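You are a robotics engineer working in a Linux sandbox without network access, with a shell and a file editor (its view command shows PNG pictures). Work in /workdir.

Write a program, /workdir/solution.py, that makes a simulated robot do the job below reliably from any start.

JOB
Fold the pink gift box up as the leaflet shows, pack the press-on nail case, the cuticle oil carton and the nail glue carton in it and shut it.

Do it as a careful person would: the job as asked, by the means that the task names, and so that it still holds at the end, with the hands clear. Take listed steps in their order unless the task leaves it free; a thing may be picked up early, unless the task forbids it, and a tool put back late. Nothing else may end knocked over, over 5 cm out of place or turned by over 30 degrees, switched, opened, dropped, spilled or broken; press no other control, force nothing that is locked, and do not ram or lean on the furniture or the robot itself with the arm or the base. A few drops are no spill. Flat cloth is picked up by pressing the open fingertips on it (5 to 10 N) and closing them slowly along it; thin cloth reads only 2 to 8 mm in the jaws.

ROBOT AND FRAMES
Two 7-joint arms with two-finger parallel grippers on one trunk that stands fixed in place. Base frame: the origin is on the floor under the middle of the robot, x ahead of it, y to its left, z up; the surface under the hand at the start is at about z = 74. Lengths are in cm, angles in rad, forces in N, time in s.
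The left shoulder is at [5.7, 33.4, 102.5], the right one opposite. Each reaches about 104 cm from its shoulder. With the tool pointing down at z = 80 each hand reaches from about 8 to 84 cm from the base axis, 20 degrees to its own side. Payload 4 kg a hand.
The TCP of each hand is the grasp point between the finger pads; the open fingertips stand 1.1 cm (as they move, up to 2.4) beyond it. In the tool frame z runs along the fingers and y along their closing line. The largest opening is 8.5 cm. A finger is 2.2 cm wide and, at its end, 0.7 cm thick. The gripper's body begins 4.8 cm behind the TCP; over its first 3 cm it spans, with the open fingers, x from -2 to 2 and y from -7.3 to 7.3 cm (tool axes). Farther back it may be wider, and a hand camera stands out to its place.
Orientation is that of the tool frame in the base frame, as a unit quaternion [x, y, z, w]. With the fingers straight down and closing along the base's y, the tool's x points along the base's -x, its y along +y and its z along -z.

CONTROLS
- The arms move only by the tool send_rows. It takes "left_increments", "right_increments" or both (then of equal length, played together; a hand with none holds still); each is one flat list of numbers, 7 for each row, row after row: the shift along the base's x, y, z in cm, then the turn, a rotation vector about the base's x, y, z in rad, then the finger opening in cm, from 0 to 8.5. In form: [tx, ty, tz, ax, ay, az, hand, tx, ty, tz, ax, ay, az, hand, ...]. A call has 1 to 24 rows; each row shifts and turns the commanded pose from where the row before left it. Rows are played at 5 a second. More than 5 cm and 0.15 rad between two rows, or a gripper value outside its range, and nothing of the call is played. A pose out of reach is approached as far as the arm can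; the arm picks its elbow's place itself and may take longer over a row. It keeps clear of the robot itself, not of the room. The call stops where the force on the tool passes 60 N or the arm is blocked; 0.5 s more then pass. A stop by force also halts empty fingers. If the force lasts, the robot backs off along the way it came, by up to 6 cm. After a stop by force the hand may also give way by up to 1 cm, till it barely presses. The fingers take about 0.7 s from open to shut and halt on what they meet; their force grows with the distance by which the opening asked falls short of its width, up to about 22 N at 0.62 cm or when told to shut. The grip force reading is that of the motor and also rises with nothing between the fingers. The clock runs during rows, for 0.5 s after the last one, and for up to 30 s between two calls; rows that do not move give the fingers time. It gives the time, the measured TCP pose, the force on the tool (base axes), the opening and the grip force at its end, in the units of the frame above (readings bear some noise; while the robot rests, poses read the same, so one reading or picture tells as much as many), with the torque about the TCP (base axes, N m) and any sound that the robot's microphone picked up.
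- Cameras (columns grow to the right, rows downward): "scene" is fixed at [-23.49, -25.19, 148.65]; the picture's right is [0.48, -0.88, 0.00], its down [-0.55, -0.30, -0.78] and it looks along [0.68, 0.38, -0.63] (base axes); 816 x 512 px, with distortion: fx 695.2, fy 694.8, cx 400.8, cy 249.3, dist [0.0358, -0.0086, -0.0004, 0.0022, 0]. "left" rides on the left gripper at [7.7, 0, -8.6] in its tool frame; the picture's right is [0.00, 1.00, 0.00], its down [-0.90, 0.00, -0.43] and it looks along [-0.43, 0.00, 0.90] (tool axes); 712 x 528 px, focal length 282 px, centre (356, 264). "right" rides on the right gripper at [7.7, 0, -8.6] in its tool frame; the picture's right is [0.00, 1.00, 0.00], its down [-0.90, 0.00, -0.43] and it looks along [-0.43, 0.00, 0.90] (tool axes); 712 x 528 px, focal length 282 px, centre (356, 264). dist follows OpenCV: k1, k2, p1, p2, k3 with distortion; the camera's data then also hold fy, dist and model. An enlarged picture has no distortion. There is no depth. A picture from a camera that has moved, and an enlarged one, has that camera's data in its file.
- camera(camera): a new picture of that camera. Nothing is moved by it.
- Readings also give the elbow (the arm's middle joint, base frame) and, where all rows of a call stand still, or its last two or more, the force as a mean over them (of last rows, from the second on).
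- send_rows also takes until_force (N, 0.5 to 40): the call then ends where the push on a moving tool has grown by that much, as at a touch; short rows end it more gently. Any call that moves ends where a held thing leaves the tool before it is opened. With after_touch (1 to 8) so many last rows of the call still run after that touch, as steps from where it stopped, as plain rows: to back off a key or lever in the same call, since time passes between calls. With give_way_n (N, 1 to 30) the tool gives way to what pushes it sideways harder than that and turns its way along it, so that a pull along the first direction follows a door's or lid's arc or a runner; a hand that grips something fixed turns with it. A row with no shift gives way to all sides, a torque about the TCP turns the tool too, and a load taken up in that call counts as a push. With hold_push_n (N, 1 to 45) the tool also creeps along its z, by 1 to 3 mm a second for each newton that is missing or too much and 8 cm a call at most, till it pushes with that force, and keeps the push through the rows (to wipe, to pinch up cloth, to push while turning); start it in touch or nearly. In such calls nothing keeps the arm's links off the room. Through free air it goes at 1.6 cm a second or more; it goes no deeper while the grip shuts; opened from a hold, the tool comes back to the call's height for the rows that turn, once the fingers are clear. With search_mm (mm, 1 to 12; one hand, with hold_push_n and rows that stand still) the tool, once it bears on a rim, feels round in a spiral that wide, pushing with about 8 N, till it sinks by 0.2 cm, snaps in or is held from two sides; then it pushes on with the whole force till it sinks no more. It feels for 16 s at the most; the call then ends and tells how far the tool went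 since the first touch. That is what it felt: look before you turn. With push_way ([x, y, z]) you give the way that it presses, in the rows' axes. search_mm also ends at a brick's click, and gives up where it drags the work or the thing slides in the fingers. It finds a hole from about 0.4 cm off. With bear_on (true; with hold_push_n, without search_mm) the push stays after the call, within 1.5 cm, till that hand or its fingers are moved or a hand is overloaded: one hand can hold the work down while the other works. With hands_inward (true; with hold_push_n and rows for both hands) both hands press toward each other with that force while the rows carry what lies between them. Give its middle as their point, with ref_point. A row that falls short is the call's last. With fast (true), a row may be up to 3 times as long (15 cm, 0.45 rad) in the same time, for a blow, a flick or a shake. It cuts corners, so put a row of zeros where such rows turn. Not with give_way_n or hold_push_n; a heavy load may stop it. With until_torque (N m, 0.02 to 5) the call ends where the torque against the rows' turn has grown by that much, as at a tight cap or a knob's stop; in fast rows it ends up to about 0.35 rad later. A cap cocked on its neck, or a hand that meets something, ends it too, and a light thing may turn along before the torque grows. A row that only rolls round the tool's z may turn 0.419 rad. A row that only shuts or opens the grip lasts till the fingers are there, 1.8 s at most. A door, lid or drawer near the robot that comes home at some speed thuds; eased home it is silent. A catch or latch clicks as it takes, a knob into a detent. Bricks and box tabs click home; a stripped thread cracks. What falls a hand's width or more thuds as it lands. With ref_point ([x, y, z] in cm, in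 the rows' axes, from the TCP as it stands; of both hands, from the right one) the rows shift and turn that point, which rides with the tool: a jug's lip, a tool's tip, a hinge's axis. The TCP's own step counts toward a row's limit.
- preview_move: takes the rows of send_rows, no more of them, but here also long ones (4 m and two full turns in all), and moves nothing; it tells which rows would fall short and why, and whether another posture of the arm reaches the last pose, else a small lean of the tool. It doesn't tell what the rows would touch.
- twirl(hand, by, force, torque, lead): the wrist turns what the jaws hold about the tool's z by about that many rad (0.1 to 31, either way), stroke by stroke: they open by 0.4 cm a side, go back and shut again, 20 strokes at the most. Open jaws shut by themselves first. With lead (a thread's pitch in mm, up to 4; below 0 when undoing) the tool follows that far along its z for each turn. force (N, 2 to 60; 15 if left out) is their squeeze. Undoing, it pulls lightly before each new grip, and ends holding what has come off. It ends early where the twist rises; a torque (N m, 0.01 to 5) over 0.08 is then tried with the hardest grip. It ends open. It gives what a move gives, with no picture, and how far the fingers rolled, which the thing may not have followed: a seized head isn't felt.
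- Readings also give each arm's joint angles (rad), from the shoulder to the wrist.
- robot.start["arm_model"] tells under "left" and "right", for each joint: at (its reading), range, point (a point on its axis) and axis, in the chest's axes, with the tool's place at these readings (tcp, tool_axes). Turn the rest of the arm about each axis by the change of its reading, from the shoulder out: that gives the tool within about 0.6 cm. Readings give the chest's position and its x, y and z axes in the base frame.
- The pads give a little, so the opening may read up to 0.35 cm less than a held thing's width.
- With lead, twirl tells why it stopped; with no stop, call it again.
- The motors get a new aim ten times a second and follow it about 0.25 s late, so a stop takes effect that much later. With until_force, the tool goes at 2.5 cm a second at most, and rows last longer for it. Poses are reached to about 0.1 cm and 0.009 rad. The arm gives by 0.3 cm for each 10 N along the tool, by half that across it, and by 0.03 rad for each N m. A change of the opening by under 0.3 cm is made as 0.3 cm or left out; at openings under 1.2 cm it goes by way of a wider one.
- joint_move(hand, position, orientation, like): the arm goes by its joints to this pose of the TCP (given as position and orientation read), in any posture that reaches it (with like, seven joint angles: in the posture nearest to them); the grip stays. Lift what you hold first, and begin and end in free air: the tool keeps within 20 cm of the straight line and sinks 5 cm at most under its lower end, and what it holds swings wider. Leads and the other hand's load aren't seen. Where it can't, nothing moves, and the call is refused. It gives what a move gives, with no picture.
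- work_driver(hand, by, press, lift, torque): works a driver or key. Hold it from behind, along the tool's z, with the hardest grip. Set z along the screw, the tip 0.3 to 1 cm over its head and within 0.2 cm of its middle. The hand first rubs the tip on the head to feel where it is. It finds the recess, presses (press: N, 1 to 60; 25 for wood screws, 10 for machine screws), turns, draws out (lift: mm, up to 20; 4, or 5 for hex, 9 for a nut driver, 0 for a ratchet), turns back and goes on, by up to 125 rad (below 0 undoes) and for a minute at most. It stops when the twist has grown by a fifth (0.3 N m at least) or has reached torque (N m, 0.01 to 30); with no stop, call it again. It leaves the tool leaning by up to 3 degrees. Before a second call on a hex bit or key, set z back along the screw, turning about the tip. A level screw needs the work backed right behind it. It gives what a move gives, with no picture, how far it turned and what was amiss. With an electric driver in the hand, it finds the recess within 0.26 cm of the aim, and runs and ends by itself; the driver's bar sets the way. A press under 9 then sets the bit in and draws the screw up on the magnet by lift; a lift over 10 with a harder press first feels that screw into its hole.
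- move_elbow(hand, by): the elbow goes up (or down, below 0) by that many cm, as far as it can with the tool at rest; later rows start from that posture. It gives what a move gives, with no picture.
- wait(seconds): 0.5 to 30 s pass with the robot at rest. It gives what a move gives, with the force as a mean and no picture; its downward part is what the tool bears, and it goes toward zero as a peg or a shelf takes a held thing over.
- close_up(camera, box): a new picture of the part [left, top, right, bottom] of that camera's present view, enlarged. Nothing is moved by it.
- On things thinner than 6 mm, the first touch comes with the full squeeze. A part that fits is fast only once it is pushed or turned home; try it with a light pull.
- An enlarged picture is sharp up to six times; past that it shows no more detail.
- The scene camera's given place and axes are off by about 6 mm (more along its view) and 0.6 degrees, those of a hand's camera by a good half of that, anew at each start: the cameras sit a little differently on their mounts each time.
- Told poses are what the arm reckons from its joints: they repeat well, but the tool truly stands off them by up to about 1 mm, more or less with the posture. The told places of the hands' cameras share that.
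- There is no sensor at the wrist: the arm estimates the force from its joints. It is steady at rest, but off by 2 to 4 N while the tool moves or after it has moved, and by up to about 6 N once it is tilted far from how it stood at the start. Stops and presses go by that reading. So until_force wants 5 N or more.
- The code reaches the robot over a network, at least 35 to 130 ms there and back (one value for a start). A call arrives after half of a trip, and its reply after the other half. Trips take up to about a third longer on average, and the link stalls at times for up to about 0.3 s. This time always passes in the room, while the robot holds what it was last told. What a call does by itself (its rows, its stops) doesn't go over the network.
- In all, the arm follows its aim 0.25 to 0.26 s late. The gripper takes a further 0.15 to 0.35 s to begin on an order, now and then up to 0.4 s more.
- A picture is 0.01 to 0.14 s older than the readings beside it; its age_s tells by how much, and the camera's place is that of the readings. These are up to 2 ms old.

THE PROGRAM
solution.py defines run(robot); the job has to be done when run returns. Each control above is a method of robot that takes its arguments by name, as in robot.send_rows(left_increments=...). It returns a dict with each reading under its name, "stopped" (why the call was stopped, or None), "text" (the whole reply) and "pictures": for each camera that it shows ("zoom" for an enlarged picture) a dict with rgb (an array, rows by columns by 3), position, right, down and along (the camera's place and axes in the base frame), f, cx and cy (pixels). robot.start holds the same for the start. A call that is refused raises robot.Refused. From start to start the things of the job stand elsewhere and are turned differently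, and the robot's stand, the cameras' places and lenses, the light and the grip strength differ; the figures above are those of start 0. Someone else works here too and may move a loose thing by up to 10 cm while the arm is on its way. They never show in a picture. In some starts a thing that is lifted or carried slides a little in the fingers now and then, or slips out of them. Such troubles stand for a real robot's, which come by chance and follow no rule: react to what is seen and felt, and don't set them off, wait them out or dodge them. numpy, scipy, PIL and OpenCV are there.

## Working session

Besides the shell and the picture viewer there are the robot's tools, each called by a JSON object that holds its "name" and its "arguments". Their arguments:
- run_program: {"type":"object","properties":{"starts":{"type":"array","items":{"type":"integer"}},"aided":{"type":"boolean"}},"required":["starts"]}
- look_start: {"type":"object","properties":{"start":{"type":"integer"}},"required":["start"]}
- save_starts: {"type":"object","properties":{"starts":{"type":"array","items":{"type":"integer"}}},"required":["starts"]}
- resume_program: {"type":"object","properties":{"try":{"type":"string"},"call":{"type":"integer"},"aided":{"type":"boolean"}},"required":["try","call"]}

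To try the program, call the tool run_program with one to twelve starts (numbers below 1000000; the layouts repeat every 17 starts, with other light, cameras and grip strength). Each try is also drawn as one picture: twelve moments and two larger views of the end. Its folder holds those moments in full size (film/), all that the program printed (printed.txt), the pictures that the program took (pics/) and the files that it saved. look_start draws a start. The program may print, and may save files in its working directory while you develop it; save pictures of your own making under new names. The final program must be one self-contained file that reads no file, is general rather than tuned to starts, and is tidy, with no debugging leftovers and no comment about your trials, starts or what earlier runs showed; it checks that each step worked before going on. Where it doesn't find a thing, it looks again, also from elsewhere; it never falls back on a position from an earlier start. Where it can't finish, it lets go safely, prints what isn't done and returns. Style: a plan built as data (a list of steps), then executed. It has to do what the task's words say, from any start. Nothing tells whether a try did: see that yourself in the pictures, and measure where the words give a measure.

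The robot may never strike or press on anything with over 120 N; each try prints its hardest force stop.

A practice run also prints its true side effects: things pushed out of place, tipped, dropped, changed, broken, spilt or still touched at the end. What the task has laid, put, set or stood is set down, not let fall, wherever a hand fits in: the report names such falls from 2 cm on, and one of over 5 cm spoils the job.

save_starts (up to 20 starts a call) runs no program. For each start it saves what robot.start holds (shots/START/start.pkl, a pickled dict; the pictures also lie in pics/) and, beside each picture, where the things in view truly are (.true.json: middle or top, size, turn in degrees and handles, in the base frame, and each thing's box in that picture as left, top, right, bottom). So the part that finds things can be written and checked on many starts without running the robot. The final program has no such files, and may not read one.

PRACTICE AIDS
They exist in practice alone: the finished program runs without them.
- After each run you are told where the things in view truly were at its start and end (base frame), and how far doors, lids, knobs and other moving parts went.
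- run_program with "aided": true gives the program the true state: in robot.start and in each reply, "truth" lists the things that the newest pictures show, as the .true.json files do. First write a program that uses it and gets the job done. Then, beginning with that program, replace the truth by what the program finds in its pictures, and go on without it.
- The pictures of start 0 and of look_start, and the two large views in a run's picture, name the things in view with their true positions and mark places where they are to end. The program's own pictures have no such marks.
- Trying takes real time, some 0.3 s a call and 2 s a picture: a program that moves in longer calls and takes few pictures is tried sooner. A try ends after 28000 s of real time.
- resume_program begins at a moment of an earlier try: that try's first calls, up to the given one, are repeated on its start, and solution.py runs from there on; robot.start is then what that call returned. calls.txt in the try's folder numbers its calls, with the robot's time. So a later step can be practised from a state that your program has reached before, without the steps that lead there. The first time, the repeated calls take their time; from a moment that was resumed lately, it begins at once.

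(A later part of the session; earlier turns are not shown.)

```bash
cd /workdir; ls; wc -l src/*.py; cat src/a_base.py src/b_arms.py
```

```text
__pycache__
aided_tray.py
boxm.py
clear.py
data
debug.py
dev.py
dry.py
drypatch.py
ed.py
exp.py
geo.py
last.sh
lay.py
lg.sh
mk.sh
off.py
pics
proto.py
q.py
rect.py
rp.sh
runs
sheet.py
shots
solution.py
src
start0
t1.py
t2.py
t3.py
t4.py
t5.py
t6.py
t7.py
topview.py
  120 src/a_base.py
  127 src/b_arms.py
   68 src/c_model.py
  191 src/d_sight.py
  108 src/e_room.py
   22 src/f_stances.py
  130 src/g_job.py
  243 src/h_fold.py
   97 src/i_pack.py
   57 src/j_shut.py
   72 src/k_plan.py
 1235 total
"""Fold the pink mailer box as its leaflet shows, pack three things in it and shut it.

Lengths are in cm, angles in degrees and forces in N. The box frame lies on the table under the
middle of the box's floor, with x to the box's right and y toward its lid.
"""
import math
from collections import namedtuple
from contextlib import contextmanager, suppress

import cv2
import numpy as np
from scipy.optimize import least_squares, minimize
from scipy.spatial.transform import Rotation

LEFT, RIGHT = -1, 1
NAMES = {LEFT: "left", RIGHT: "right"}
TABLE = 74.0
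CARD = 0.3
HALF_FINGER = 1.1
STIFFNESS = 20.0


class Trouble(Exception):
    """A step did not go as it should."""


class Slip(Trouble):
    """What lay between the fingers has left them."""


# ---------------------------------------------------------------- geometry

Pose = namedtuple("Pose", "point axes opening")


def sin(angle):
    return np.sin(np.radians(angle))


def cos(angle):
    return np.cos(np.radians(angle))


def wrap(angle, period=360):
    return (angle + period / 2) % period - period / 2


def heading(angle):
    return np.array([cos(angle), sin(angle), 0.0])


def about(axis, angle):
    """The rotation matrix of a turn about a unit vector."""
    x, y, z = axis
    cross = np.array([[0, -z, y], [z, 0, -x], [-y, x, 0]])
    return np.eye(3) + sin(angle) * cross + (1 - cos(angle)) * cross @ cross


def spin(angle):
    return about((0, 0, 1), angle)


def facing(camera, lean=0, toward=0):
    """Axes of a tool that points down, its camera on one side, its wrist leaning to a side."""
    return about(heading(toward + 90), lean) @ spin(camera) @ np.diag([1.0, -1.0, -1.0])


def pitched(axes, angle):
    """These axes with the wrist leant toward the box's front."""
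    return about((1, 0, 0), angle) @ axes


def overhang(opening):
    """How far the fingertips stand beyond the TCP."""
    return math.sqrt(5.72 ** 2 - (opening / 2 - 0.6) ** 2) - 3.31


def bearing(hand, x, y):
    """The direction and the distance of a place from a hand's shoulder."""
    dx, dy = x - 5.7, y + 33.4 * hand
    return np.degrees(np.arctan2(dy, dx)), np.hypot(dx, dy)


def wrist(pose):
    return pose.point - 30 * pose.axes[:, 2]


def roll(hand, pose):
    """How far the camera is turned from the direction in which the arm reaches out."""
    return wrap(math.degrees(math.atan2(pose.axes[1, 0], pose.axes[0, 0])) - bearing(hand, *wrist(pose)[:2])[0])


def outward(side):
    return 90 - 90 * side


class Frame(namedtuple("Frame", "x y yaw")):
    """A frame that lies on the table."""

    def to_base(self, points):
        return np.asarray(points, float) @ spin(self.yaw).T + (self.x, self.y, TABLE)

    def from_base(self, points):
        return (np.asarray(points, float) - (self.x, self.y, TABLE)) @ spin(self.yaw)

    def child(self, x, y, yaw=0):
        return Frame(*self.to_base((x, y, 0))[:2], self.yaw + yaw)

    def pose(self, tip, axes, opening=0.0, edge=0):
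        """The pose with the fingertips at tip: their middle, or their edge on (1) or off (-1) the camera's side."""
        axes = spin(self.yaw) @ axes
        return Pose(self.to_base(tip) - axes @ (edge * HALF_FINGER, 0, overhang(opening)), axes, opening)

    def tip(self, pose, edge=0):
        return self.from_base(pose.point + pose.axes @ (edge * HALF_FINGER, 0, overhang(pose.opening)))


BASE = Frame(0, 0, 0)


# ---------------------------------------------------------------- the arms

class Arms:
    """Plays paths of poses on the robot and keeps track of what it was told."""

    def __init__(self, robot):
        self.robot = robot
        self.reading = robot.start
        self.clicks = 0
        self.aim = {hand: self.measured(hand, min(8.5, max(0.0, self.width(hand)))) for hand in NAMES}

    def read(self, hand, what):
        return np.array(self.reading[f"{NAMES[hand]}_{what}"], float)

    def width(self, hand):
        return float(self.read(hand, "grip_width"))

    def force(self, hand):
        return self.read(hand, "wrist_force")

    def measured(self, hand, opening=None):
        axes = Rotation.from_quat(self.read(hand, "orientation")).as_matrix()
        return Pose(self.read(hand, "position"), axes, self.aim[hand].opening if opening is None else opening)

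    def rows(self, paths, step, still):
        rows = {hand: [] for hand in paths}
        for index in range(max(map(len, paths.values()))):
            legs = {}
            for hand, path in paths.items():
                start, end = self.aim[hand], path[min(index, len(path) - 1)]
                turn = Rotation.from_matrix(end.axes @ start.axes.T).as_rotvec()
                legs[hand] = np.r_[end.point - start.point, turn]
                self.aim[hand] = end
            count = math.ceil(max(max(np.linalg.norm(leg[:3]) / step, np.linalg.norm(leg[3:]) / 0.14, 0.5)
                                  for leg in legs.values()) - 1e-6)
            for hand, leg in legs.items():
                rows[hand] += [[*(leg / count), self.aim[hand].opening]] * count
        return {hand: np.array(rows[hand] + [[0] * 6 + [self.aim[hand].opening]] * still) for hand in paths}

    def play(self, paths, step=3.0, still=0, **options):
        """Moves the hands along their paths. Tells whether a touch that was asked for ended the move."""
        rows = self.rows(paths, step, still)
        for first in range(0, len(next(iter(rows.values()))), 24):
            part = {f"{NAMES[hand]}_increments": rows[hand][first:first + 24].ravel().tolist() for hand in rows}
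            self.reading = self.robot.send_rows(**part, **options)
            self.clicks += self.reading["text"].count("click")
            stop = self.reading["stopped"]
            if stop or "out of reach" in self.reading["text"]:
                self.aim.update({hand: self.measured(hand) for hand in rows})
                if stop and "left the tool" in stop:
                    raise Slip(stop)
                if stop and "until_force" in options:
                    return True
                raise Trouble(stop or "a pose was out of reach")
        return False

    def insist(self, poses, **options):
        """Goes to these poses even though card that is being folded slides off the fingers."""
        for _ in range(4):
            with suppress(Slip):
                return self.play({hand: [pose] for hand, pose in poses.items()}, **options)
        raise Trouble("the card keeps slipping")

    def move(self, hand, path, **options):
        return self.play({hand: path}, **options)

    def shift(self, hand, by=(0, 0, 0), opening=None, **options):
        aim = self.aim[hand]
        return self.move(hand, [Pose(aim.point + by, aim.axes, aim.opening if opening is None else opening)], **options)

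    def rise(self, hand, height, **options):
        """Goes straight up till the fingertips are that high over the table."""
        self.shift(hand, (0, 0, max(0.0, height - BASE.tip(self.aim[hand])[2])), **options)

    def feel(self, hand, pose, step=0.25):
        """Creeps toward a pose and tells whether something was met on the way."""
        return self.move(hand, [pose], step=step, until_force=6)

    def swing(self, hand, pose):
        """Goes through free air to a pose, the camera passing round by the front."""
        start = self.aim[hand]
        middle = (start.point + pose.point) / 2
        camera = bearing(hand, *middle[:2])[0] + (roll(hand, start) + roll(hand, pose)) / 2
        via = [Pose(middle, facing(camera), pose.opening)] if abs(roll(hand, start) - roll(hand, pose)) > 120 else []
        self.move(hand, via + [pose], step=4.5)

    def bear(self, hand, force):
        """Presses down, and keeps doing so till the hand is moved."""
        self.shift(hand, still=4, hold_push_n=force, bear_on=True, push_way=[0, 0, -1])
        pose = self.measured(hand)
        self.aim[hand] = pose._replace(point=pose.point - (0, 0, force / STIFFNESS))

    def let_go(self, hand):
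        """Sets down and releases whatever the fingers hold."""
        if self.width(hand) > self.aim[hand].opening + 0.1:
            aim = self.aim[hand]
            with suppress(Slip):
                self.feel(hand, aim._replace(point=aim.point - (0, 0, BASE.tip(aim)[2])), step=0.35)
            self.shift(hand, opening=min(8.5, self.width(hand) + 1), still=3)

    def wait(self, seconds):
        self.reading = self.robot.wait(seconds=seconds)

    def station(self, hand, pose):
        """Goes through free air to a pose, in a posture that leaves the wrist room to roll."""
        way = bearing(hand, *wrist(pose)[:2])[0]
        last = hand * math.radians(roll(hand, pose))
        elbow = np.interp(last, (-2.5, -1.9), (0.0, -0.3))
        like = [hand * math.radians(way) - elbow, 0.7, elbow, 1.5, -0.6 * elbow, 1.0, last + 0.8 * elbow]
        try:
            self.reading = self.robot.joint_move(
                hand=NAMES[hand], position=pose.point.tolist(), like=np.clip(like, -3, 3).tolist(),
                orientation=Rotation.from_matrix(pose.axes).as_quat().tolist())
        except self.robot.Refused:
            self.swing(hand, pose)
            return
        if self.reading["stopped"]:
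            self.aim[hand] = self.measured(hand)
            raise Trouble(self.reading["stopped"])
        self.aim[hand] = pose._replace(opening=self.aim[hand].opening)
        if pose.opening != self.aim[hand].opening:
            self.move(hand, [pose], still=2)

    def picture(self, hand):
        return self.robot.camera(camera=NAMES[hand])["pictures"][NAMES[hand]]
```

```bash
cd /workdir; cat src/f_stances.py src/g_job.py src/k_plan.py
```

```text
def holding(hand, y=0.0, x=3.3):
    return Stance(hand, x * hand, y, outward(hand), 25, outward(hand))


def side_stances(hand):
    """A hand at the edge of the side wall next to it, and the other one holding the floor down."""
    return [Stance(hand, 14.4 * hand, 0, outward(-hand)), Stance(-hand, -3 * hand, 0, 90, 21, outward(-hand))]


TRAY_STANCES = [
    *side_stances(LEFT), *side_stances(RIGHT), holding(LEFT), holding(RIGHT),
    *(Stance(hand, 11.5 * hand, y, outward(-hand), 12, outward(hand)) for hand in NAMES for y in (-9.5, 9.5)),
    Stance(RIGHT, 0.5, -17.2, 90), Stance(RIGHT, 4.5, -13, 180, 25, -45), Stance(LEFT, -4.3, -5, 180, 18, 180),
]
FLAP_HOLDER = Stance(RIGHT, 0.5, 13.5, 0, 25, -20)
LID_STANCES = [
    *(Stance(hand, 13.2 * hand, 17.3, outward(-hand)) for hand in NAMES), holding(LEFT, 17.3), holding(RIGHT, 17.3),
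    Stance(LEFT, 0, -8.4, 90), Stance(LEFT, 0, 27.2, 90), FLAP_HOLDER,
    Stance(RIGHT, 10.5, 3, 90, 12, 90), Stance(RIGHT, -4, 0, 90),
]


# ---------------------------------------------------------------- keeping track of the work

class Job:
    """The robot and what it knows of the box and the room."""

    def __init__(self, robot):
        self.arms = Arms(robot)
        self.cameras = {hand: Camera() for hand in NAMES}
        self.box = Box(Frame(45, 15, -90), {}, "floor")
        self.room = None
        self.holder = RIGHT
        self.views = []

    @contextmanager
    def tolerating(self, doing):
        """Reports what goes wrong instead of passing it on."""
        try:
            yield
        except (Trouble, self.arms.robot.Refused) as trouble:
            print(f"{doing}: {trouble}")

    def view(self, hand):
        return View(self.cameras[hand], self.arms.picture(hand), self.arms, hand)

    def place_hands(self, poses):
        """Stations both hands, first the one that makes way for the other."""
        leftward = poses[LEFT].point[1] > self.arms.aim[LEFT].point[1]
        for hand in (LEFT, RIGHT) if leftward else (RIGHT, LEFT):
            self.arms.station(hand, poses[hand])

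    def lookout(self, hand):
        """The pose from which a hand's camera sees the whole box."""
        corners = np.vstack(self.box.faces(self.box.frame.to_base((0, 0, 100))))
        x, y, _ = (corners.min(axis=0) + corners.max(axis=0)) / 2
        return Frame(min(x, 56), y, -90).pose((13.5 * hand, 0, 22), facing(outward(-hand), 20, outward(hand)))

    def retire(self, hand):
        """Takes a hand up and out to its lookout."""
        arms, lookout = self.arms, self.lookout(hand)
        arms.rise(hand, 10)
        arms.move(hand, [arms.aim[hand]._replace(point=lookout.point, opening=0.0)], step=4.5)
        arms.station(hand, lookout)

    def withdraw(self):
        """Takes both hands to their lookouts, last the one that holds the box down."""
        for hand in -self.holder, self.holder:
            aim, lookout = self.arms.aim[hand], self.lookout(hand)
            if math.dist(aim.point, lookout.point) > 3 or abs(roll(hand, aim) - roll(hand, lookout)) > 10:
                for _ in range(3):
                    with self.tolerating(f"withdrawing the {NAMES[hand]} hand"):
                        self.arms.let_go(hand)
                        self.retire(hand)
                        break

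    def come(self, hand, pose):
        """Brings a hand from its lookout to a pose over the work."""
        self.arms.swing(hand, self.arms.aim[hand]._replace(axes=pose.axes, opening=pose.opening))
        self.arms.move(hand, [pose], step=4.5)

    def views_from(self, poses):
        self.place_hands(poses)
        return [self.view(hand) for hand in NAMES]

    def overlook(self, ahead):
        """Pictures of the whole table from high up."""
        return self.views_from({hand: BASE.pose((ahead, 3 - 17 * hand, 40), facing(180)) for hand in NAMES})

    def survey(self):
        """Finds the box, learns how the cameras sit and maps the table."""
        self.arms.play({hand: [Pose(np.r_[aim.point[:2], TABLE + 40], aim.axes, 0.0)]
                        for hand, aim in self.arms.aim.items()}, step=4.5)
        for ahead in 40, 46, 35:
            views = self.overlook(ahead)
            self.box = search(self.box, views)
            views += self.views_from({LEFT: BASE.pose((ahead + 10, max(18, self.box.frame.y + 6), 34), facing(0)),
                                      RIGHT: BASE.pose((ahead + 6, -4, 34), facing(0))})
            self.box = fit(search(self.box, views), views)[0]
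            views += self.views_from({hand: self.lookout(hand) for hand in NAMES})
            self.box, quality = fit(fit(self.box, views)[0], views, cameras=list(self.cameras.values()))
            if quality > 0.8:
                self.room = Room(views[:4], self.box)
                return
        raise Trouble("the box is not to be seen")

    def recognise(self, guesses, creases):
        """Tells whether the lookouts show the box in one of these shapes, and if so measures it and these creases."""
        self.views = [self.view(hand) for hand in NAMES]
        for place in (lambda box: box, lambda box: search(box, self.views)):
            box = min((refit(place(guess), self.views)[0] for guess in guesses), key=lambda box: mismatch(box, self.views))
            box, quality = refit(scan(box, self.views, creases), self.views, creases)
            if quality > 0.55:
                self.box = box
                return True
        return False

    def look(self, hoped, creases):
        """Measures the box, which is either as hoped or as before. Where it is not seen, looks for it from high up."""
        before = self.box.folded({name: self.box.angles.get(name, 0) for name in creases})
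        guesses = [hoped] if hoped == before else [hoped, before]
        if self.recognise(guesses, creases):
            return
        for ahead in 40, 46:
            views = self.overlook(ahead)
            guesses = [search(guess, views) for guess in guesses]
            self.box = self.box._replace(frame=min(guesses, key=lambda box: mismatch(box, views)).frame)
            self.place_hands({hand: self.lookout(hand) for hand in NAMES})
            if self.recognise(guesses, creases):
                return
        raise Trouble("the box does not look as it should")

    def hold(self, frame, stance, height=CARD, force=30):
        """Presses a hand on the box, then makes sure that the box lies where it was seen."""
        hand, x, y, *axes = stance
        self.holder = hand
        self.come(hand, frame.pose((x, y, height + 7), facing(*axes)))
        self.arms.move(hand, [frame.pose((x, y, height + 5), facing(*axes))])
        met = self.arms.feel(hand, frame.pose((x, y, height - 1.2), facing(*axes)), step=0.4)
        if not met or frame.tip(self.arms.measured(hand))[2] > height + 1.2:
            raise Trouble("the box is not under the hand")
        self.arms.bear(hand, force)
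        self.confirm(-hand)

    def confirm(self, hand):
        """Makes sure with one hand's camera that the box lies where it was last seen."""
        box, quality = refit(self.box, [self.view(hand)])
        if quality < 0.5 or math.dist(box.frame[:2], self.box.frame[:2]) > 0.8:
            raise Trouble("the box has moved")
        self.box = box


# ---------------------------------------------------------------- the plan

Crease = namedtuple("Crease", "least usual")
Step = namedtuple("Step", "name action arguments creases base check", defaults=((), {}, "floor", None))
ATTEMPTS = 5


def plan(job):
    """The steps of the leaflet, beginning with the side wall that has more room."""
    frame = upright(job.box.frame)
    hand = min(NAMES, key=lambda hand: job.room.awkwardness(frame, side_stances(hand))[0])
    first = hand if frame is job.box.frame else -hand

    def side(side, ears):
        return {f"{NAMES[side]} side": Crease(84, 88), f"{NAMES[side]} front ear": ears, f"{NAMES[side]} back ear": ears}

    return [
        Step(f"raising the {NAMES[first]} side", fold_side, (first,), side(first, Crease(-90, -30))),
        Step("making room for the tray", slide, (first, TRAY_STANCES), check=has_room),
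        Step(f"raising the {NAMES[-first]} side", fold_side, (-first,), side(-first, Crease(-90, -30))),
        Step("folding in the left ears", fold_ears, (LEFT,), side(LEFT, Crease(65, 85))),
        Step("folding in the right ears", fold_ears, (RIGHT,), side(RIGHT, Crease(65, 85))),
        Step("raising the front wall", raise_front_wall, (), {"front wall": Crease(28, 42), "wall top": Crease(8, 32)}),
        Step("locking the front wall", lock_front_wall, (),
             {"front wall": Crease(83, 89), "wall top": Crease(0, 93), "inner wall": Crease(0, 87)}, check=tabs_are_home),
        Step("making room for the lid", slide, (RIGHT, LID_STANCES), check=has_room),
        Step("creasing the back wall", crease_back_wall, (), {"back wall": Crease(34, 44)}, "back wall"),
        Step("folding the left wing", fold_wing, (LEFT,), {"left wing": Crease(86, 93)}, "back wall"),
        Step("folding the flap", fold_flap, (), {"flap": Crease(44, 55)}, "back wall"),
        Step("folding the right wing", fold_wing, (RIGHT,), {"right wing": Crease(86, 93)}, "back wall"),
        Step("setting the tray down", set_tray_down, (), {"back wall": Crease(25, 44)}),
        *(Step(f"packing the {thing.name}", pack, (thing,), check=is_packed) for thing in THINGS),
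        Step("shutting the lid", shut_lid, (),
             {"back wall": Crease(78, 88), "lid": Crease(75, 92), "flap": Crease(0, 88)}, check=is_shut),
    ]


def worked(job, step, slack):
    """Looks at the box and tells whether the step is done, its creases allowed to fall short by slack."""
    usual = {name: crease.usual for name, crease in step.creases.items()}
    job.look(job.box.folded(usual)._replace(base=step.base), list(usual))
    folded = all(job.box.angles[name] >= crease.least - slack for name, crease in step.creases.items())
    return folded and job.box.base == step.base and (not step.check or step.check(job, *step.arguments))


def carry_out(job, step):
    """Does a step, again and again if need be, till it is seen to be done."""
    for attempt in range(ATTEMPTS):
        with job.tolerating(step.name):
            step.action(job, *step.arguments)
        job.withdraw()
        if worked(job, step, attempt):
            return
        print(f"{step.name}: not done yet")
    raise Trouble(f"{step.name} did not work")


def run(robot):
    job = Job(robot)
    steps = None
    try:
        job.survey()
        steps = plan(job)
        while steps:
            carry_out(job, steps[0])
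            del steps[0]
        print("The box is folded, packed and shut.")
    except (Trouble, robot.Refused) as trouble:
        with job.tolerating("letting go"):
            job.withdraw()
        print(f"Giving up: {trouble}.")
        print("Not done:", ", ".join(step.name for step in steps) if steps else "the whole job")
```

```bash
cd /workdir; cat src/h_fold.py
```

```text
# ---------------------------------------------------------------- folding

def upright(frame):
    """The box frame, turned half round if that puts its right on the robot's right."""
    return frame if sin(frame.yaw) < 0 else frame.child(0, 0, 180)


def lift_edge(job, hand, crease, length, edge):
    """Presses the side of the fingertips against a flat panel's edge and wipes it up off the table."""
    arms, axes = job.arms, facing(90 + 90 * edge)

    def at(out, up):
        return crease.pose((out, 0, up), axes, edge=edge)

    job.come(hand, at(length + 0.9, 7))
    for press in 1.3, 1.5, 1.7, 1.8:
        arms.move(hand, [at(length + 0.9, 3), at(length + 0.9, 1)])
        arms.feel(hand, at(length + 0.9, -1))
        table = crease.tip(arms.measured(hand))[2]
        if table > 0.45:
            raise Trouble("something lies by the panel's edge")
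        arms.feel(hand, at(length - 1.5, table + 0.02), step=0.2)
        reach, before = crease.tip(arms.measured(hand), edge)[0], arms.force(hand)
        arc = [at(reach * cos(angle) - press * np.interp(angle, (0, 20, 50), (1, 1.15, 0.7)),
                  table + reach * sin(angle) * (1 - 0.003 * angle)) for angle in (0, *range(0, 49, 4))]
        arms.move(hand, [at(reach - press / 2, table)] + arc)
        if (arms.force(hand) - before) @ heading(crease.yaw) > 5:
            return
    raise Trouble("the panel's edge does not lift")


def fold_up(job, hand, panel, crease, length, top, edge=1):
    """Raises a panel and folds it over so far that it springs back to where it belongs."""
    radius = 0.7 * length

    def at(angle):
        axes = facing(90 + 90 * edge, np.interp(angle, (50, 110), (0, 15 * (edge > 0))), 0)
        return crease.pose((radius * cos(angle) + 0.15 * sin(angle), 0, 0.15 + radius * sin(angle) - 0.15 * cos(angle)),
                           axes, edge=edge)

    def outside(up):
        return crease.pose((length + 0.9, 0, up), facing(90 + 90 * edge), edge=edge)

    if job.box.angles.get(panel, 0) < 30:
        lift_edge(job, hand, crease, length, edge)
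    else:
        job.come(hand, outside(7))
        job.arms.move(hand, [outside(1), at(25), at(55)])
    job.arms.move(hand, [at(90)], step=0.4)
    job.arms.move(hand, [at(angle) for angle in np.linspace(95, top, 2 + int((top - 95) / 12))], still=2)
    job.arms.wait(3)
    job.arms.move(hand, [at(angle) for angle in np.linspace(top, 75, 6)] + [outside(8)])


def fold_side(job, side):
    hand = side if upright(job.box.frame) is job.box.frame else -side
    job.hold(upright(job.box.frame), side_stances(hand)[1])
    fold_up(job, hand, f"{NAMES[side]} side", job.box.frame.child(8.15 * side, 0, outward(side)), 4.27, 165)


def grip_wall(arms, hand, pose):
    """Lowers the open fingers round a side wall and shuts them."""
    if not arms.feel(hand, pose, step=0.5):
        arms.shift(hand, opening=0.0, still=4)
        if arms.width(hand) > 0.08:
            return
    raise Trouble("the side wall is not between the fingers")


def has_room(job, side, stances):
    return math.dist(job.room.best_place(job.box, stances), job.box.frame) < 2.5


def slide(job, side, stances):
    """Takes the box by a raised side wall and slides it to where the hands have room for these stances."""
    if has_room(job, side, stances):
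        return
    arms, route = job.arms, job.room.route(job.box, job.room.best_place(job.box, stances))
    job.holder = RIGHT

    def grip(frame, camera, up=2.0, opening=0.0):
        return frame.pose((8.2 * side, 0, up), facing(camera), opening)

    camera = min((90, -90), key=lambda camera: max(abs(roll(LEFT, grip(frame, camera))) for frame in route))
    arms.move(RIGHT, [BASE.pose((42, min(frame.y for frame in route) - 36, 22), arms.aim[RIGHT].axes)], step=4.5)
    job.come(LEFT, grip(route[0], camera, 7, 4))
    grip_wall(arms, LEFT, grip(route[0], camera, 2.3, 4))
    arms.move(LEFT, [grip(frame, camera) for frame in route[1:]], step=1.5)
    job.box = job.box._replace(frame=Frame(*route[-1]))
    arms.shift(LEFT, opening=3.0, still=3)


def fold_ears(job, hand):
    """Swings both ears of a side wall inward, then sets that wall upright again."""
    arms, axes = job.arms, facing(outward(-hand), 12, outward(hand))
    job.hold(job.box.frame, holding(-hand))

    def at(end, angle, gap=0.0, up=1.6):
        along, normal = np.array([-sin(angle), end * cos(angle)]), np.array([cos(angle), end * sin(angle)])
        finger = 1.1 * abs(normal[0]) + 1.27 * abs(normal[1]) - min(0.15 * normal[0], 0.57 * normal[0])
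        x, y = (8.25, 5.8 * end) + 3.3 * along + (0.15 + finger + gap) * normal
        return job.box.frame.pose((hand * x, y, up), axes)

    def beside(x, up):
        return job.box.frame.pose((hand * x, 0, up), axes, edge=1)

    job.come(hand, at(-1, -40, 1, 7.6))
    for end, name in (-1, "front"), (1, "back"):
        start = min(-40, job.box.angles[f"{NAMES[hand]} {name} ear"] - 8)
        inward = [at(end, angle) for angle in np.linspace(start, 160, 18)]
        arms.move(hand, [at(end, start, 1, 7.6), at(end, start, 1)] + inward, still=2)
        arms.wait(3)
        arms.move(hand, [at(end, angle) for angle in np.linspace(160, 70, 6)] + [at(end, 65, 1), at(end, 65, 1, 7.6)])
    arms.move(hand, [beside(10.5, 8), beside(10.5, 2.8), beside(7.9, 2.8)], step=1.5)
    arms.wait(2)
    arms.move(hand, [beside(10.5, 2.8)])


def on_inner_wall(raised, bent, along):
    """The y and z of a point on the inner wall's outer face, the front wall raised and the inner wall bent from it."""
    def way(angle):
        return np.array([-cos(angle), sin(angle)])

    return (np.array([-6.15, 0.15]) + 4.31 * way(raised) + 0.69 * way(raised + bent / 2)
            + along * way(raised + bent) + 0.15 * way(raised + bent - 90))


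def raise_front_wall(job):
    """Lifts the front strip by its edge, bends it along the wall's top and stands the wall up."""
    job.hold(job.box.frame, holding(LEFT, 3, 1))

    def at(y, z, lean=20):
        return job.box.frame.pose((0.8, y, z), pitched(facing(90), lean), edge=1)

    if job.box.angles.get("front wall", 0) < 12:
        lift_edge(job, RIGHT, job.box.frame.child(0.8, -11.15, -90), 4.07, 1)
    else:
        job.come(RIGHT, at(-16.5, 9, 0))
        job.arms.move(RIGHT, [at(-16.5, 1, 0), at(-13.3, 1.5, 0)])
    job.arms.move(RIGHT, [at(-12.5, 3.0, 0), at(-12, 3.25, 0), at(-11.2, 3.5, 0)], step=0.4)
    job.arms.move(RIGHT, [at(*on_inner_wall(raised, 70, 2.6)) for raised in (15, 30, 45, 60, 75, 87)], step=0.6)
    job.arms.wait(2)
    job.arms.move(RIGHT, [at(*on_inner_wall(70, 65, 2.6)), at(*on_inner_wall(45, 50, 2.6)), at(-14, 8)])


def lock_front_wall(job):
    """Rolls the inner wall over the ears, pinches the double wall and presses its tabs into the floor."""
    arms = job.arms
    job.hold(job.box.frame, holding(LEFT, 2.5, 1.5))
    frame, axes = job.box.frame, facing(180, 25, 0)

    def jaws(y, z, opening, lean=0):
        tip = (4.3, y - opening / 2 * cos(lean), z - opening / 2 * sin(lean))
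        return frame.pose(tip, pitched(axes, lean), opening)

    def rolling(raised, bent, opening, lean):
        y, z = on_inner_wall(raised, bent, 3.4)
        return jaws(y - 0.5 * np.clip((200 - raised - bent) / 50, 0, 1), z, opening, lean)

    def tucking(bent, lean):
        y, z = on_inner_wall(90, bent, 3.3)
        return jaws(y, z + 0.2, (y + 6.3) / cos(lean), lean)

    def helper(y, z, opening):
        return frame.pose((-4.3, y, z), facing(180, 18, 180), opening)

    def presser(z):
        return frame.pose((4.1, -5.75, z), axes)

    job.come(RIGHT, jaws(-14, 9, 6, 15))
    arms.move(RIGHT, [jaws(-14, 5.5, 6, 15)], still=2)
    arms.move(RIGHT, [rolling(*stage) for stage in (
        (30, 40, 6, 15), (45, 50, 6, 15), (60, 55, 6, 20), (75, 65, 6, 22), (88, 75, 6, 22), (90, 90, 5.5, 22))], step=0.6)
    for pose in rolling(90, 105, 4.8, 20), tucking(120, 14), tucking(135, 6), tucking(147, 0), tucking(158, 0):
        arms.insist({RIGHT: pose}, step=0.6, still=1)
    arms.insist({RIGHT: jaws(-4.7, 1.7, 1.6)}, still=2)
    arms.rise(LEFT, 7)
    arms.move(LEFT, [frame.pose((-8, -2, 10), facing(180, 18, 180), 6), helper(-4.7, 7, 6), helper(-4.7, 0.85, 6)])
    arms.insist({LEFT: helper(-4.6, 0.85, 3.8)})
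    for lift in 0, 0.2, 0.4:
        arms.insist({LEFT: helper(-5.1, 0.85, 2.4)}, still=2)
        arms.insist({LEFT: helper(-5.8, 0.85 + lift, 0), RIGHT: jaws(-5.8, 1.7 + lift, 0)}, still=5)
        if max(map(arms.width, NAMES)) < 1.15:
            break
        arms.insist({RIGHT: jaws(-3.9, 1.7, 2.4)}, still=2)
    arms.insist({RIGHT: jaws(-4.3, 1.7, 3)}, still=2)
    arms.move(RIGHT, [jaws(-4.3, 7, 3)])
    arms.move(RIGHT, [presser(7), presser(6)], still=3)
    arms.feel(RIGHT, presser(3.6))
    arms.shift(LEFT, opening=1.25, still=2)
    arms.shift(RIGHT, (0, 0, -1.4), still=3)
    arms.shift(LEFT, opening=0.0, still=3)
    arms.wait(2)
    job.holder = RIGHT
    arms.insist({LEFT: helper(-4.7, 0.85, 6)}, still=3)


def tabs_are_home(job):
    return job.arms.clicks >= 2


def crease_back_wall(job):
    """Holds the lid flat and tips the tray up over the back wall's crease."""
    job.hold(job.box.frame, holding(RIGHT, 18, 1))

    def at(tilt, into=0.3, up=0.0):
        tip = np.array([-0.8, 6.15, 0.15 + up]) + pitched(np.array([0, into - 12.45, 3.0]), -tilt)
        return job.box.frame.pose(tip, pitched(facing(90), 10 - tilt / 4.5), edge=1)

    start = job.box.angles.get("back wall", 0) * (job.box.base == "back wall")
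    job.come(LEFT, at(start, -1, 6))
    job.arms.move(LEFT, [at(start, -1), at(start)])
    job.arms.move(LEFT, [at(tilt) for tilt in np.linspace(start + 5, 92, 18)], step=1.2)
    job.arms.wait(3)
    job.arms.move(LEFT, [at(tilt) for tilt in np.linspace(92, 50, 8)] + [at(45, -2), at(45, -2, 3)], step=1.5)


def fold_wing(job, hand):
    job.hold(job.box.frame, holding(-hand, 17.3, 2.5))
    fold_up(job, hand, f"{NAMES[hand]} wing", job.box.frame.child(7.7 * hand, 17.3, outward(hand)), 3.5, 166)


def fold_flap(job):
    job.hold(job.box.frame, FLAP_HOLDER)
    fold_up(job, LEFT, "flap", job.box.frame.child(-0.3, 21.72, 90), 3.48, 104, edge=-1)


def set_tray_down(job):
    """Takes the tipped tray by its side wall and lays it flat, which raises the back wall and the lid."""
    arms, tipped = job.arms, job.box.angles["back wall"]

    def at(tilt, opening, back=0.0):
        axes = pitched(facing(90), 32 - tilt)
        tip = np.array([0, 6.15, 0.15]) + pitched(np.array([8.15, -5.6, 1.9]), -tilt) - back * axes[:, 2]
        return job.box.frame.pose(tip, axes, opening)

    job.come(RIGHT, at(tipped, 4, 7))
    grip_wall(arms, RIGHT, at(tipped, 4, 0.3))
    arms.move(RIGHT, [at(tilt, 0) for tilt in np.linspace(tipped, 0, 8)])
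    arms.shift(RIGHT, opening=3.0, still=3)
    arms.move(RIGHT, [at(0, 3, 8)])
```

```bash
cd /workdir; cat src/c_model.py src/d_sight.py
```

```text
# ---------------------------------------------------------------- the box and the things

Panel = namedtuple("Panel", "parent hinge out outline")


def blank():
    """The panels of the flat box: what each hangs on, where, which way it lies, and its outline."""
    def whole(half):
        return half + [(-x, y) for x, y in reversed(half)]

    panels = {
        "floor": Panel(None, (0, 0), 0, whole([(8.15, -6.15), (8.15, 6.15)])),
        "front wall": Panel("floor", (0, -6.15), -90, whole([(8.2, -10.46), (8.2, -6.15)])),
        "wall top": Panel("front wall", (0, -10.46), -90, whole([(7.8, -11.15), (7.8, -10.46)])),
        "inner wall": Panel("wall top", (0, -11.15), -90, whole(
            [(2.5, -15.22), (3.1, -15.52), (5.8, -15.52), (6.4, -15.22), (7.55, -15.22), (7.8, -11.15)])),
        "back wall": Panel("floor", (0, 6.15), 90, whole([(8.2, 6.15), (8.2, 10.44)])),
        "lid": Panel("back wall", (0, 10.44), 90, whole([(7.7, 10.44), (7.7, 21.72)])),
        "flap": Panel("lid", (0, 21.72), 90, whole([(7.2, 21.72), (6.05, 25.2)])),
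    }
    for side, name in NAMES.items():
        def mirrored(outline):
            return [(side * x, y) for x, y in outline[::side]]

        wall, out = f"{name} side", outward(side)
        panels[wall] = Panel("floor", (side * 8.15, 0), out,
                             mirrored([(8.15, -5.8), (12.42, -5.8), (12.42, 5.8), (8.15, 5.8)]))
        panels[f"{name} front ear"] = Panel(wall, (0, -5.8), -90, mirrored(
            [(8.45, -5.8), (8.45, -11.38), (11.2, -11.38), (12.22, -9.35), (12.22, -5.8)]))
        panels[f"{name} back ear"] = Panel(wall, (0, 5.8), 90, mirrored(
            [(8.45, 5.8), (12.22, 5.8), (12.22, 8.8), (11.2, 10.8), (8.45, 10.8)]))
        panels[f"{name} wing"] = Panel("lid", (side * 7.7, 0), out, mirrored(
            [(7.7, 11.0), (8.9, 11.55), (9.8, 12.5), (11.2, 14.9), (11.2, 19.7), (7.7, 21.1)]))
    return panels


PANELS = blank()


class Box(namedtuple("Box", "frame angles base")):
    """Where the box is, how far its creases are folded and which panel lies on the table."""

    def folded(self, angles):
        return self._replace(angles={**self.angles, **angles})

    def placings(self):
        """For each panel, the turn and the shift that take it from the flat blank to the base frame."""
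        placed = {}
        for name, panel in PANELS.items():
            turn, shift = placed.get(panel.parent, (np.eye(3), np.zeros(3)))
            hinge = np.array([*panel.hinge, CARD / 2])
            fold = about(heading(panel.out - 90), self.angles.get(name, 0))
            placed[name] = turn @ fold, turn @ (hinge - fold @ hinge) + shift
        turn, shift = placed[self.base]
        turn = spin(self.frame.yaw) @ turn.T
        origin = self.frame.to_base((0, 0, 0)) - turn @ shift
        return {name: (turn @ own, turn @ offset + origin) for name, (own, offset) in placed.items()}

    def faces(self, eye):
        """The corners of each panel's face that looks toward the eye, counter-clockwise as seen from there."""
        faces = []
        for name, (turn, shift) in self.placings().items():
            inside = (eye - shift) @ turn[:, 2] > CARD / 2
            outline = PANELS[name].outline[::1 if inside else -1]
            faces.append(np.c_[outline, np.full(len(outline), CARD * inside)] @ turn.T + shift)
        return faces


# ---------------------------------------------------------------- seeing

class Camera:
    """How a hand's camera sits off its told place: a shift and a turn in its own axes."""

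    def __init__(self):
        self.error = np.zeros(6)


class View:
    """A picture from a hand's camera, with the robot's own parts masked out."""

    def __init__(self, camera, picture, arms, hand):
        self.camera = camera
        self.told = np.array(picture["position"]), np.array([picture[axis] for axis in ("right", "down", "along")]).T
        self.focal, self.centre = picture["f"], np.array([picture["cx"], picture["cy"]]) - 0.5
        rgb = cv2.GaussianBlur(picture["rgb"].astype(np.float32), (0, 0), 0.8)
        self.seen = self.unhidden(rgb.shape[:2], arms, hand)
        pixels = rgb[self.seen]
        self.rgb = rgb / np.median(pixels[pixels[:, 1] >= np.percentile(pixels[:, 1], 75)], axis=0)
        red, green, blue = np.moveaxis(self.rgb + 0.04, 2, 0)
        self.redness = (red - green) / (red + green)
        self.yellowness = (green - blue) / (green + blue)
        self.greenness = -self.redness
        self.darkness = (1 - self.rgb.max(axis=2)) * (self.redness > -0.15) * (self.redness < 0.12)
        self.pink = self.seen & (self.redness > 0.055) & (self.yellowness < 0.1)

    def unhidden(self, shape, arms, hand):
        hidden = np.zeros(shape, np.uint8)
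        half = 11 * arms.aim[hand].opening
        own = [(half + 36, 25), (half + 50, 85), (half + 90, 88), (356, 260), (356, 270)]
        own += [(-column, row) for column, row in reversed(own)]
        cv2.fillPoly(hidden, [np.int32(own + self.centre)], 1)
        point, axes, _ = arms.measured(-hand)
        chain = [(*(point + axes @ place), radius) for place, radius in (
            ((0, 0, 1.5), 2.2), ((0, 0, -2), 4), ((0, 0, -7), 7.5), ((7, 0, -10), 4.5), ((3, 0, -15), 7), ((0, 0, -31), 6.5))]
        chain = np.array(chain + [(*arms.read(-hand, "elbow"), 7)])
        balls = np.vstack([np.linspace(a, b, 8) for a, b in zip(chain, chain[1:])])
        for ball in balls:
            depth = (ball[:3] - self.eye) @ self.axes[:, 2]
            if depth > ball[3]:
                hull = self.project(ball[:3] + ball[3] * BALL)
                cv2.fillConvexPoly(hidden, cv2.convexHull(np.int32(hull)), 1)
        return hidden == 0

    @property
    def eye(self):
        return self.told[0] + self.told[1] @ self.camera.error[:3]

    @property
    def axes(self):
        return self.told[1] @ Rotation.from_rotvec(self.camera.error[3:], degrees=True).as_matrix()

    def project(self, points):
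        local = (points - self.eye) @ self.axes
        return np.clip(self.centre + self.focal * local[..., :2] / np.maximum(local[..., 2:], 0.5), -5000, 5000)

    def on_plane(self, pixels, height):
        """Where the rays through these pixels meet the plane at that height over the table."""
        rays = np.c_[(pixels - self.centre) / self.focal, np.ones(len(pixels))] @ self.axes.T
        return self.eye + rays * (TABLE + height - self.eye[2]) / np.minimum(rays[:, 2:], -0.05)

    def outlines(self, shape):
        faces = shape.faces(self.eye)
        return np.split(self.project(np.vstack(faces)), np.cumsum([len(face) for face in faces[:-1]]))

    def silhouette(self, shape):
        mask = np.zeros(self.seen.shape, np.uint8)
        for outline in self.outlines(shape):
            cv2.fillPoly(mask, [np.int32(outline * 16)], 1, shift=4)
        return mask


BALL = np.array([cos(up) * heading(way) + (0, 0, sin(up)) for way in range(0, 360, 30) for up in range(-75, 76, 30)])


def sample(image, pixels):
    pixels = pixels.astype(np.float32)
    return cv2.remap(image.astype(np.float32), pixels[..., 0], pixels[..., 1], cv2.INTER_LINEAR)


def rim(view, box, reach):
    """Pairs points of the box's silhouette with the nearby end of the pink.

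    Returns the weights that mix the faces' corners into those points, the pixels found,
    the silhouette's normals there and how many points were looked for."""
    outlines = view.outlines(box)
    corners = np.vstack(outlines)
    mix, normals, first = [], [], 0
    for outline in outlines:
        for start in range(first, first + len(outline)):
            end = first + (start + 1 - first) % len(outline)
            along = corners[end] - corners[start]
            length = np.linalg.norm(along)
            for share in np.arange(3, min(length, 700) - 2, 4) / max(length, 1):
                weights = np.zeros(len(corners))
                weights[[start, end]] = 1 - share, share
                mix.append(weights)
                normals.append((-along[1] / length, along[0] / length))
        first += len(outline)
    mix, normals = np.array(mix), np.array(normals)
    steps = np.arange(-reach - 3, reach + 3.1, 0.5)
    lines = (mix @ corners)[:, None] + steps[:, None] * normals[:, None]
    clear = sample(view.silhouette(box), lines)[:, steps > 1.4].max(axis=1) < 0.5
    keep = clear & (sample(view.seen, lines).min(axis=1) > 0.9)
    if not keep.any():
        return mix[keep], normals[keep], normals[keep], 0
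    mix, normals = mix[keep], normals[keep]
    profile = sample(view.rgb[..., 0] - view.rgb[..., 1], lines[keep])
    fall = profile[:, :-6] - profile[:, 6:]
    best = 3 + np.argmax(fall[:, 3:-3], axis=1)
    window = best[:, None] + np.arange(-3, 4)
    weight = np.maximum(np.take_along_axis(fall, window, 1), 1e-6) ** 2
    offset = (weight * steps[window + 3]).sum(axis=1) / weight.sum(axis=1)
    found = mix @ corners + offset[:, None] * normals
    inner, outer = (sample(view.redness, (found + way * normals)[:, None])[:, 0] for way in (-2.5, 2.5))
    good = (inner > 0.06) & (outer < 0.5 * inner)
    return mix[good], found[good], normals[good], len(good)


def fit(box, views, creases=(), cameras=(), reaches=(14, 7, 3, 3)):
    """Fits the box's place, these creases and these cameras' errors to the rim of the pink.

    Returns the box and the share of its rim that agrees with the pictures."""
    def varied(values):
        for index, camera in enumerate(cameras):
            camera.error = values[3 + len(creases):][6 * index:6 * index + 6]
        return box._replace(frame=Frame(*values[:3])).folded(dict(zip(creases, values[3:])))

    def misses(values):
        shape = varied(values)
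        return np.concatenate([((mix @ np.vstack(view.outlines(shape)) - found) * normals).sum(axis=1)
                               for view, (mix, found, normals, _) in zip(views, pairs)])

    values = np.r_[box.frame, [box.angles[name] for name in creases], *(camera.error for camera in cameras)]
    prior = np.r_[values[:3 + len(creases)], np.zeros(6 * len(cameras))]
    spread = np.r_[[3, 3, 10], [8] * len(creases), [0.15] * 6 * len(cameras)]
    for reach in reaches:
        pairs = [rim(view, varied(values), reach) for view in views]
        values = least_squares(lambda v: np.r_[misses(v), (v - prior) / spread], values,
                               loss="cauchy", f_scale=reach / 4, max_nfev=12, diff_step=1e-4).x
    return varied(values), np.sum(np.abs(misses(values)) < 2) / max(40, sum(pair[3] for pair in pairs))


def refit(box, views, creases=()):
    """The better of a fit that keeps near the box as given and one that looks farther."""
    near, far = fit(box, views, creases, reaches=(4, 3)), fit(box, views, creases)
    return near if near[1] > far[1] + 0.02 else far


def largest(mask):
    """The pixels of the largest patch of a mask."""
    count, labels, stats, _ = cv2.connectedComponentsWithStats(mask.astype(np.uint8))
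    return np.argwhere(labels == 1 + np.argmax(stats[1:, 4]))[:, ::-1] if count > 1 else np.empty((0, 2))


def settle(cost, place, tries):
    """The place (x, y, yaw) near this one at which the cost is least."""
    simplex = place + np.vstack([np.zeros(3), np.diag([2, 2, 8])])
    return minimize(cost, place, method="Nelder-Mead", options={"initial_simplex": simplex, "maxfev": tries}).x


def mismatch(box, views):
    """How many pixels are either pink or in the box's silhouette, but not both."""
    return sum(np.count_nonzero((view.silhouette(box) > 0) & view.seen ^ view.pink) for view in views)


def scan(box, views, creases):
    """The box with each of these creases at the rough angle that covers the pink best."""
    for name in 2 * list(creases):
        now = box.angles[name]
        box = min((box.folded({name: angle}) for angle in (now, *range(-30, 121, 10))),
                  key=lambda other: mismatch(other, views) + abs(other.angles[name] - now))
    return box


def search(box, views):
    """The place at which the box, folded as it is, covers the pink best."""
    def cost(place):
        return mismatch(box._replace(frame=Frame(*place)), views)

    view, patch = max(((view, largest(view.pink)) for view in views), key=lambda pair: len(pair[1]))
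    if len(patch) < 500:
        return box
    middle = view.on_plane(patch, 1).mean(axis=0)
    offset = box.frame.from_base(np.vstack(box.faces(view.eye))).mean(axis=0)
    starts = np.array([[*(middle - spin(yaw) @ offset)[:2], yaw] for yaw in range(-180, 180, 15)])
    results = [settle(cost, min(sector, key=cost), 50) for sector in np.split(starts, 6)]
    return box._replace(frame=Frame(*settle(cost, min(results, key=cost), 60)))
```

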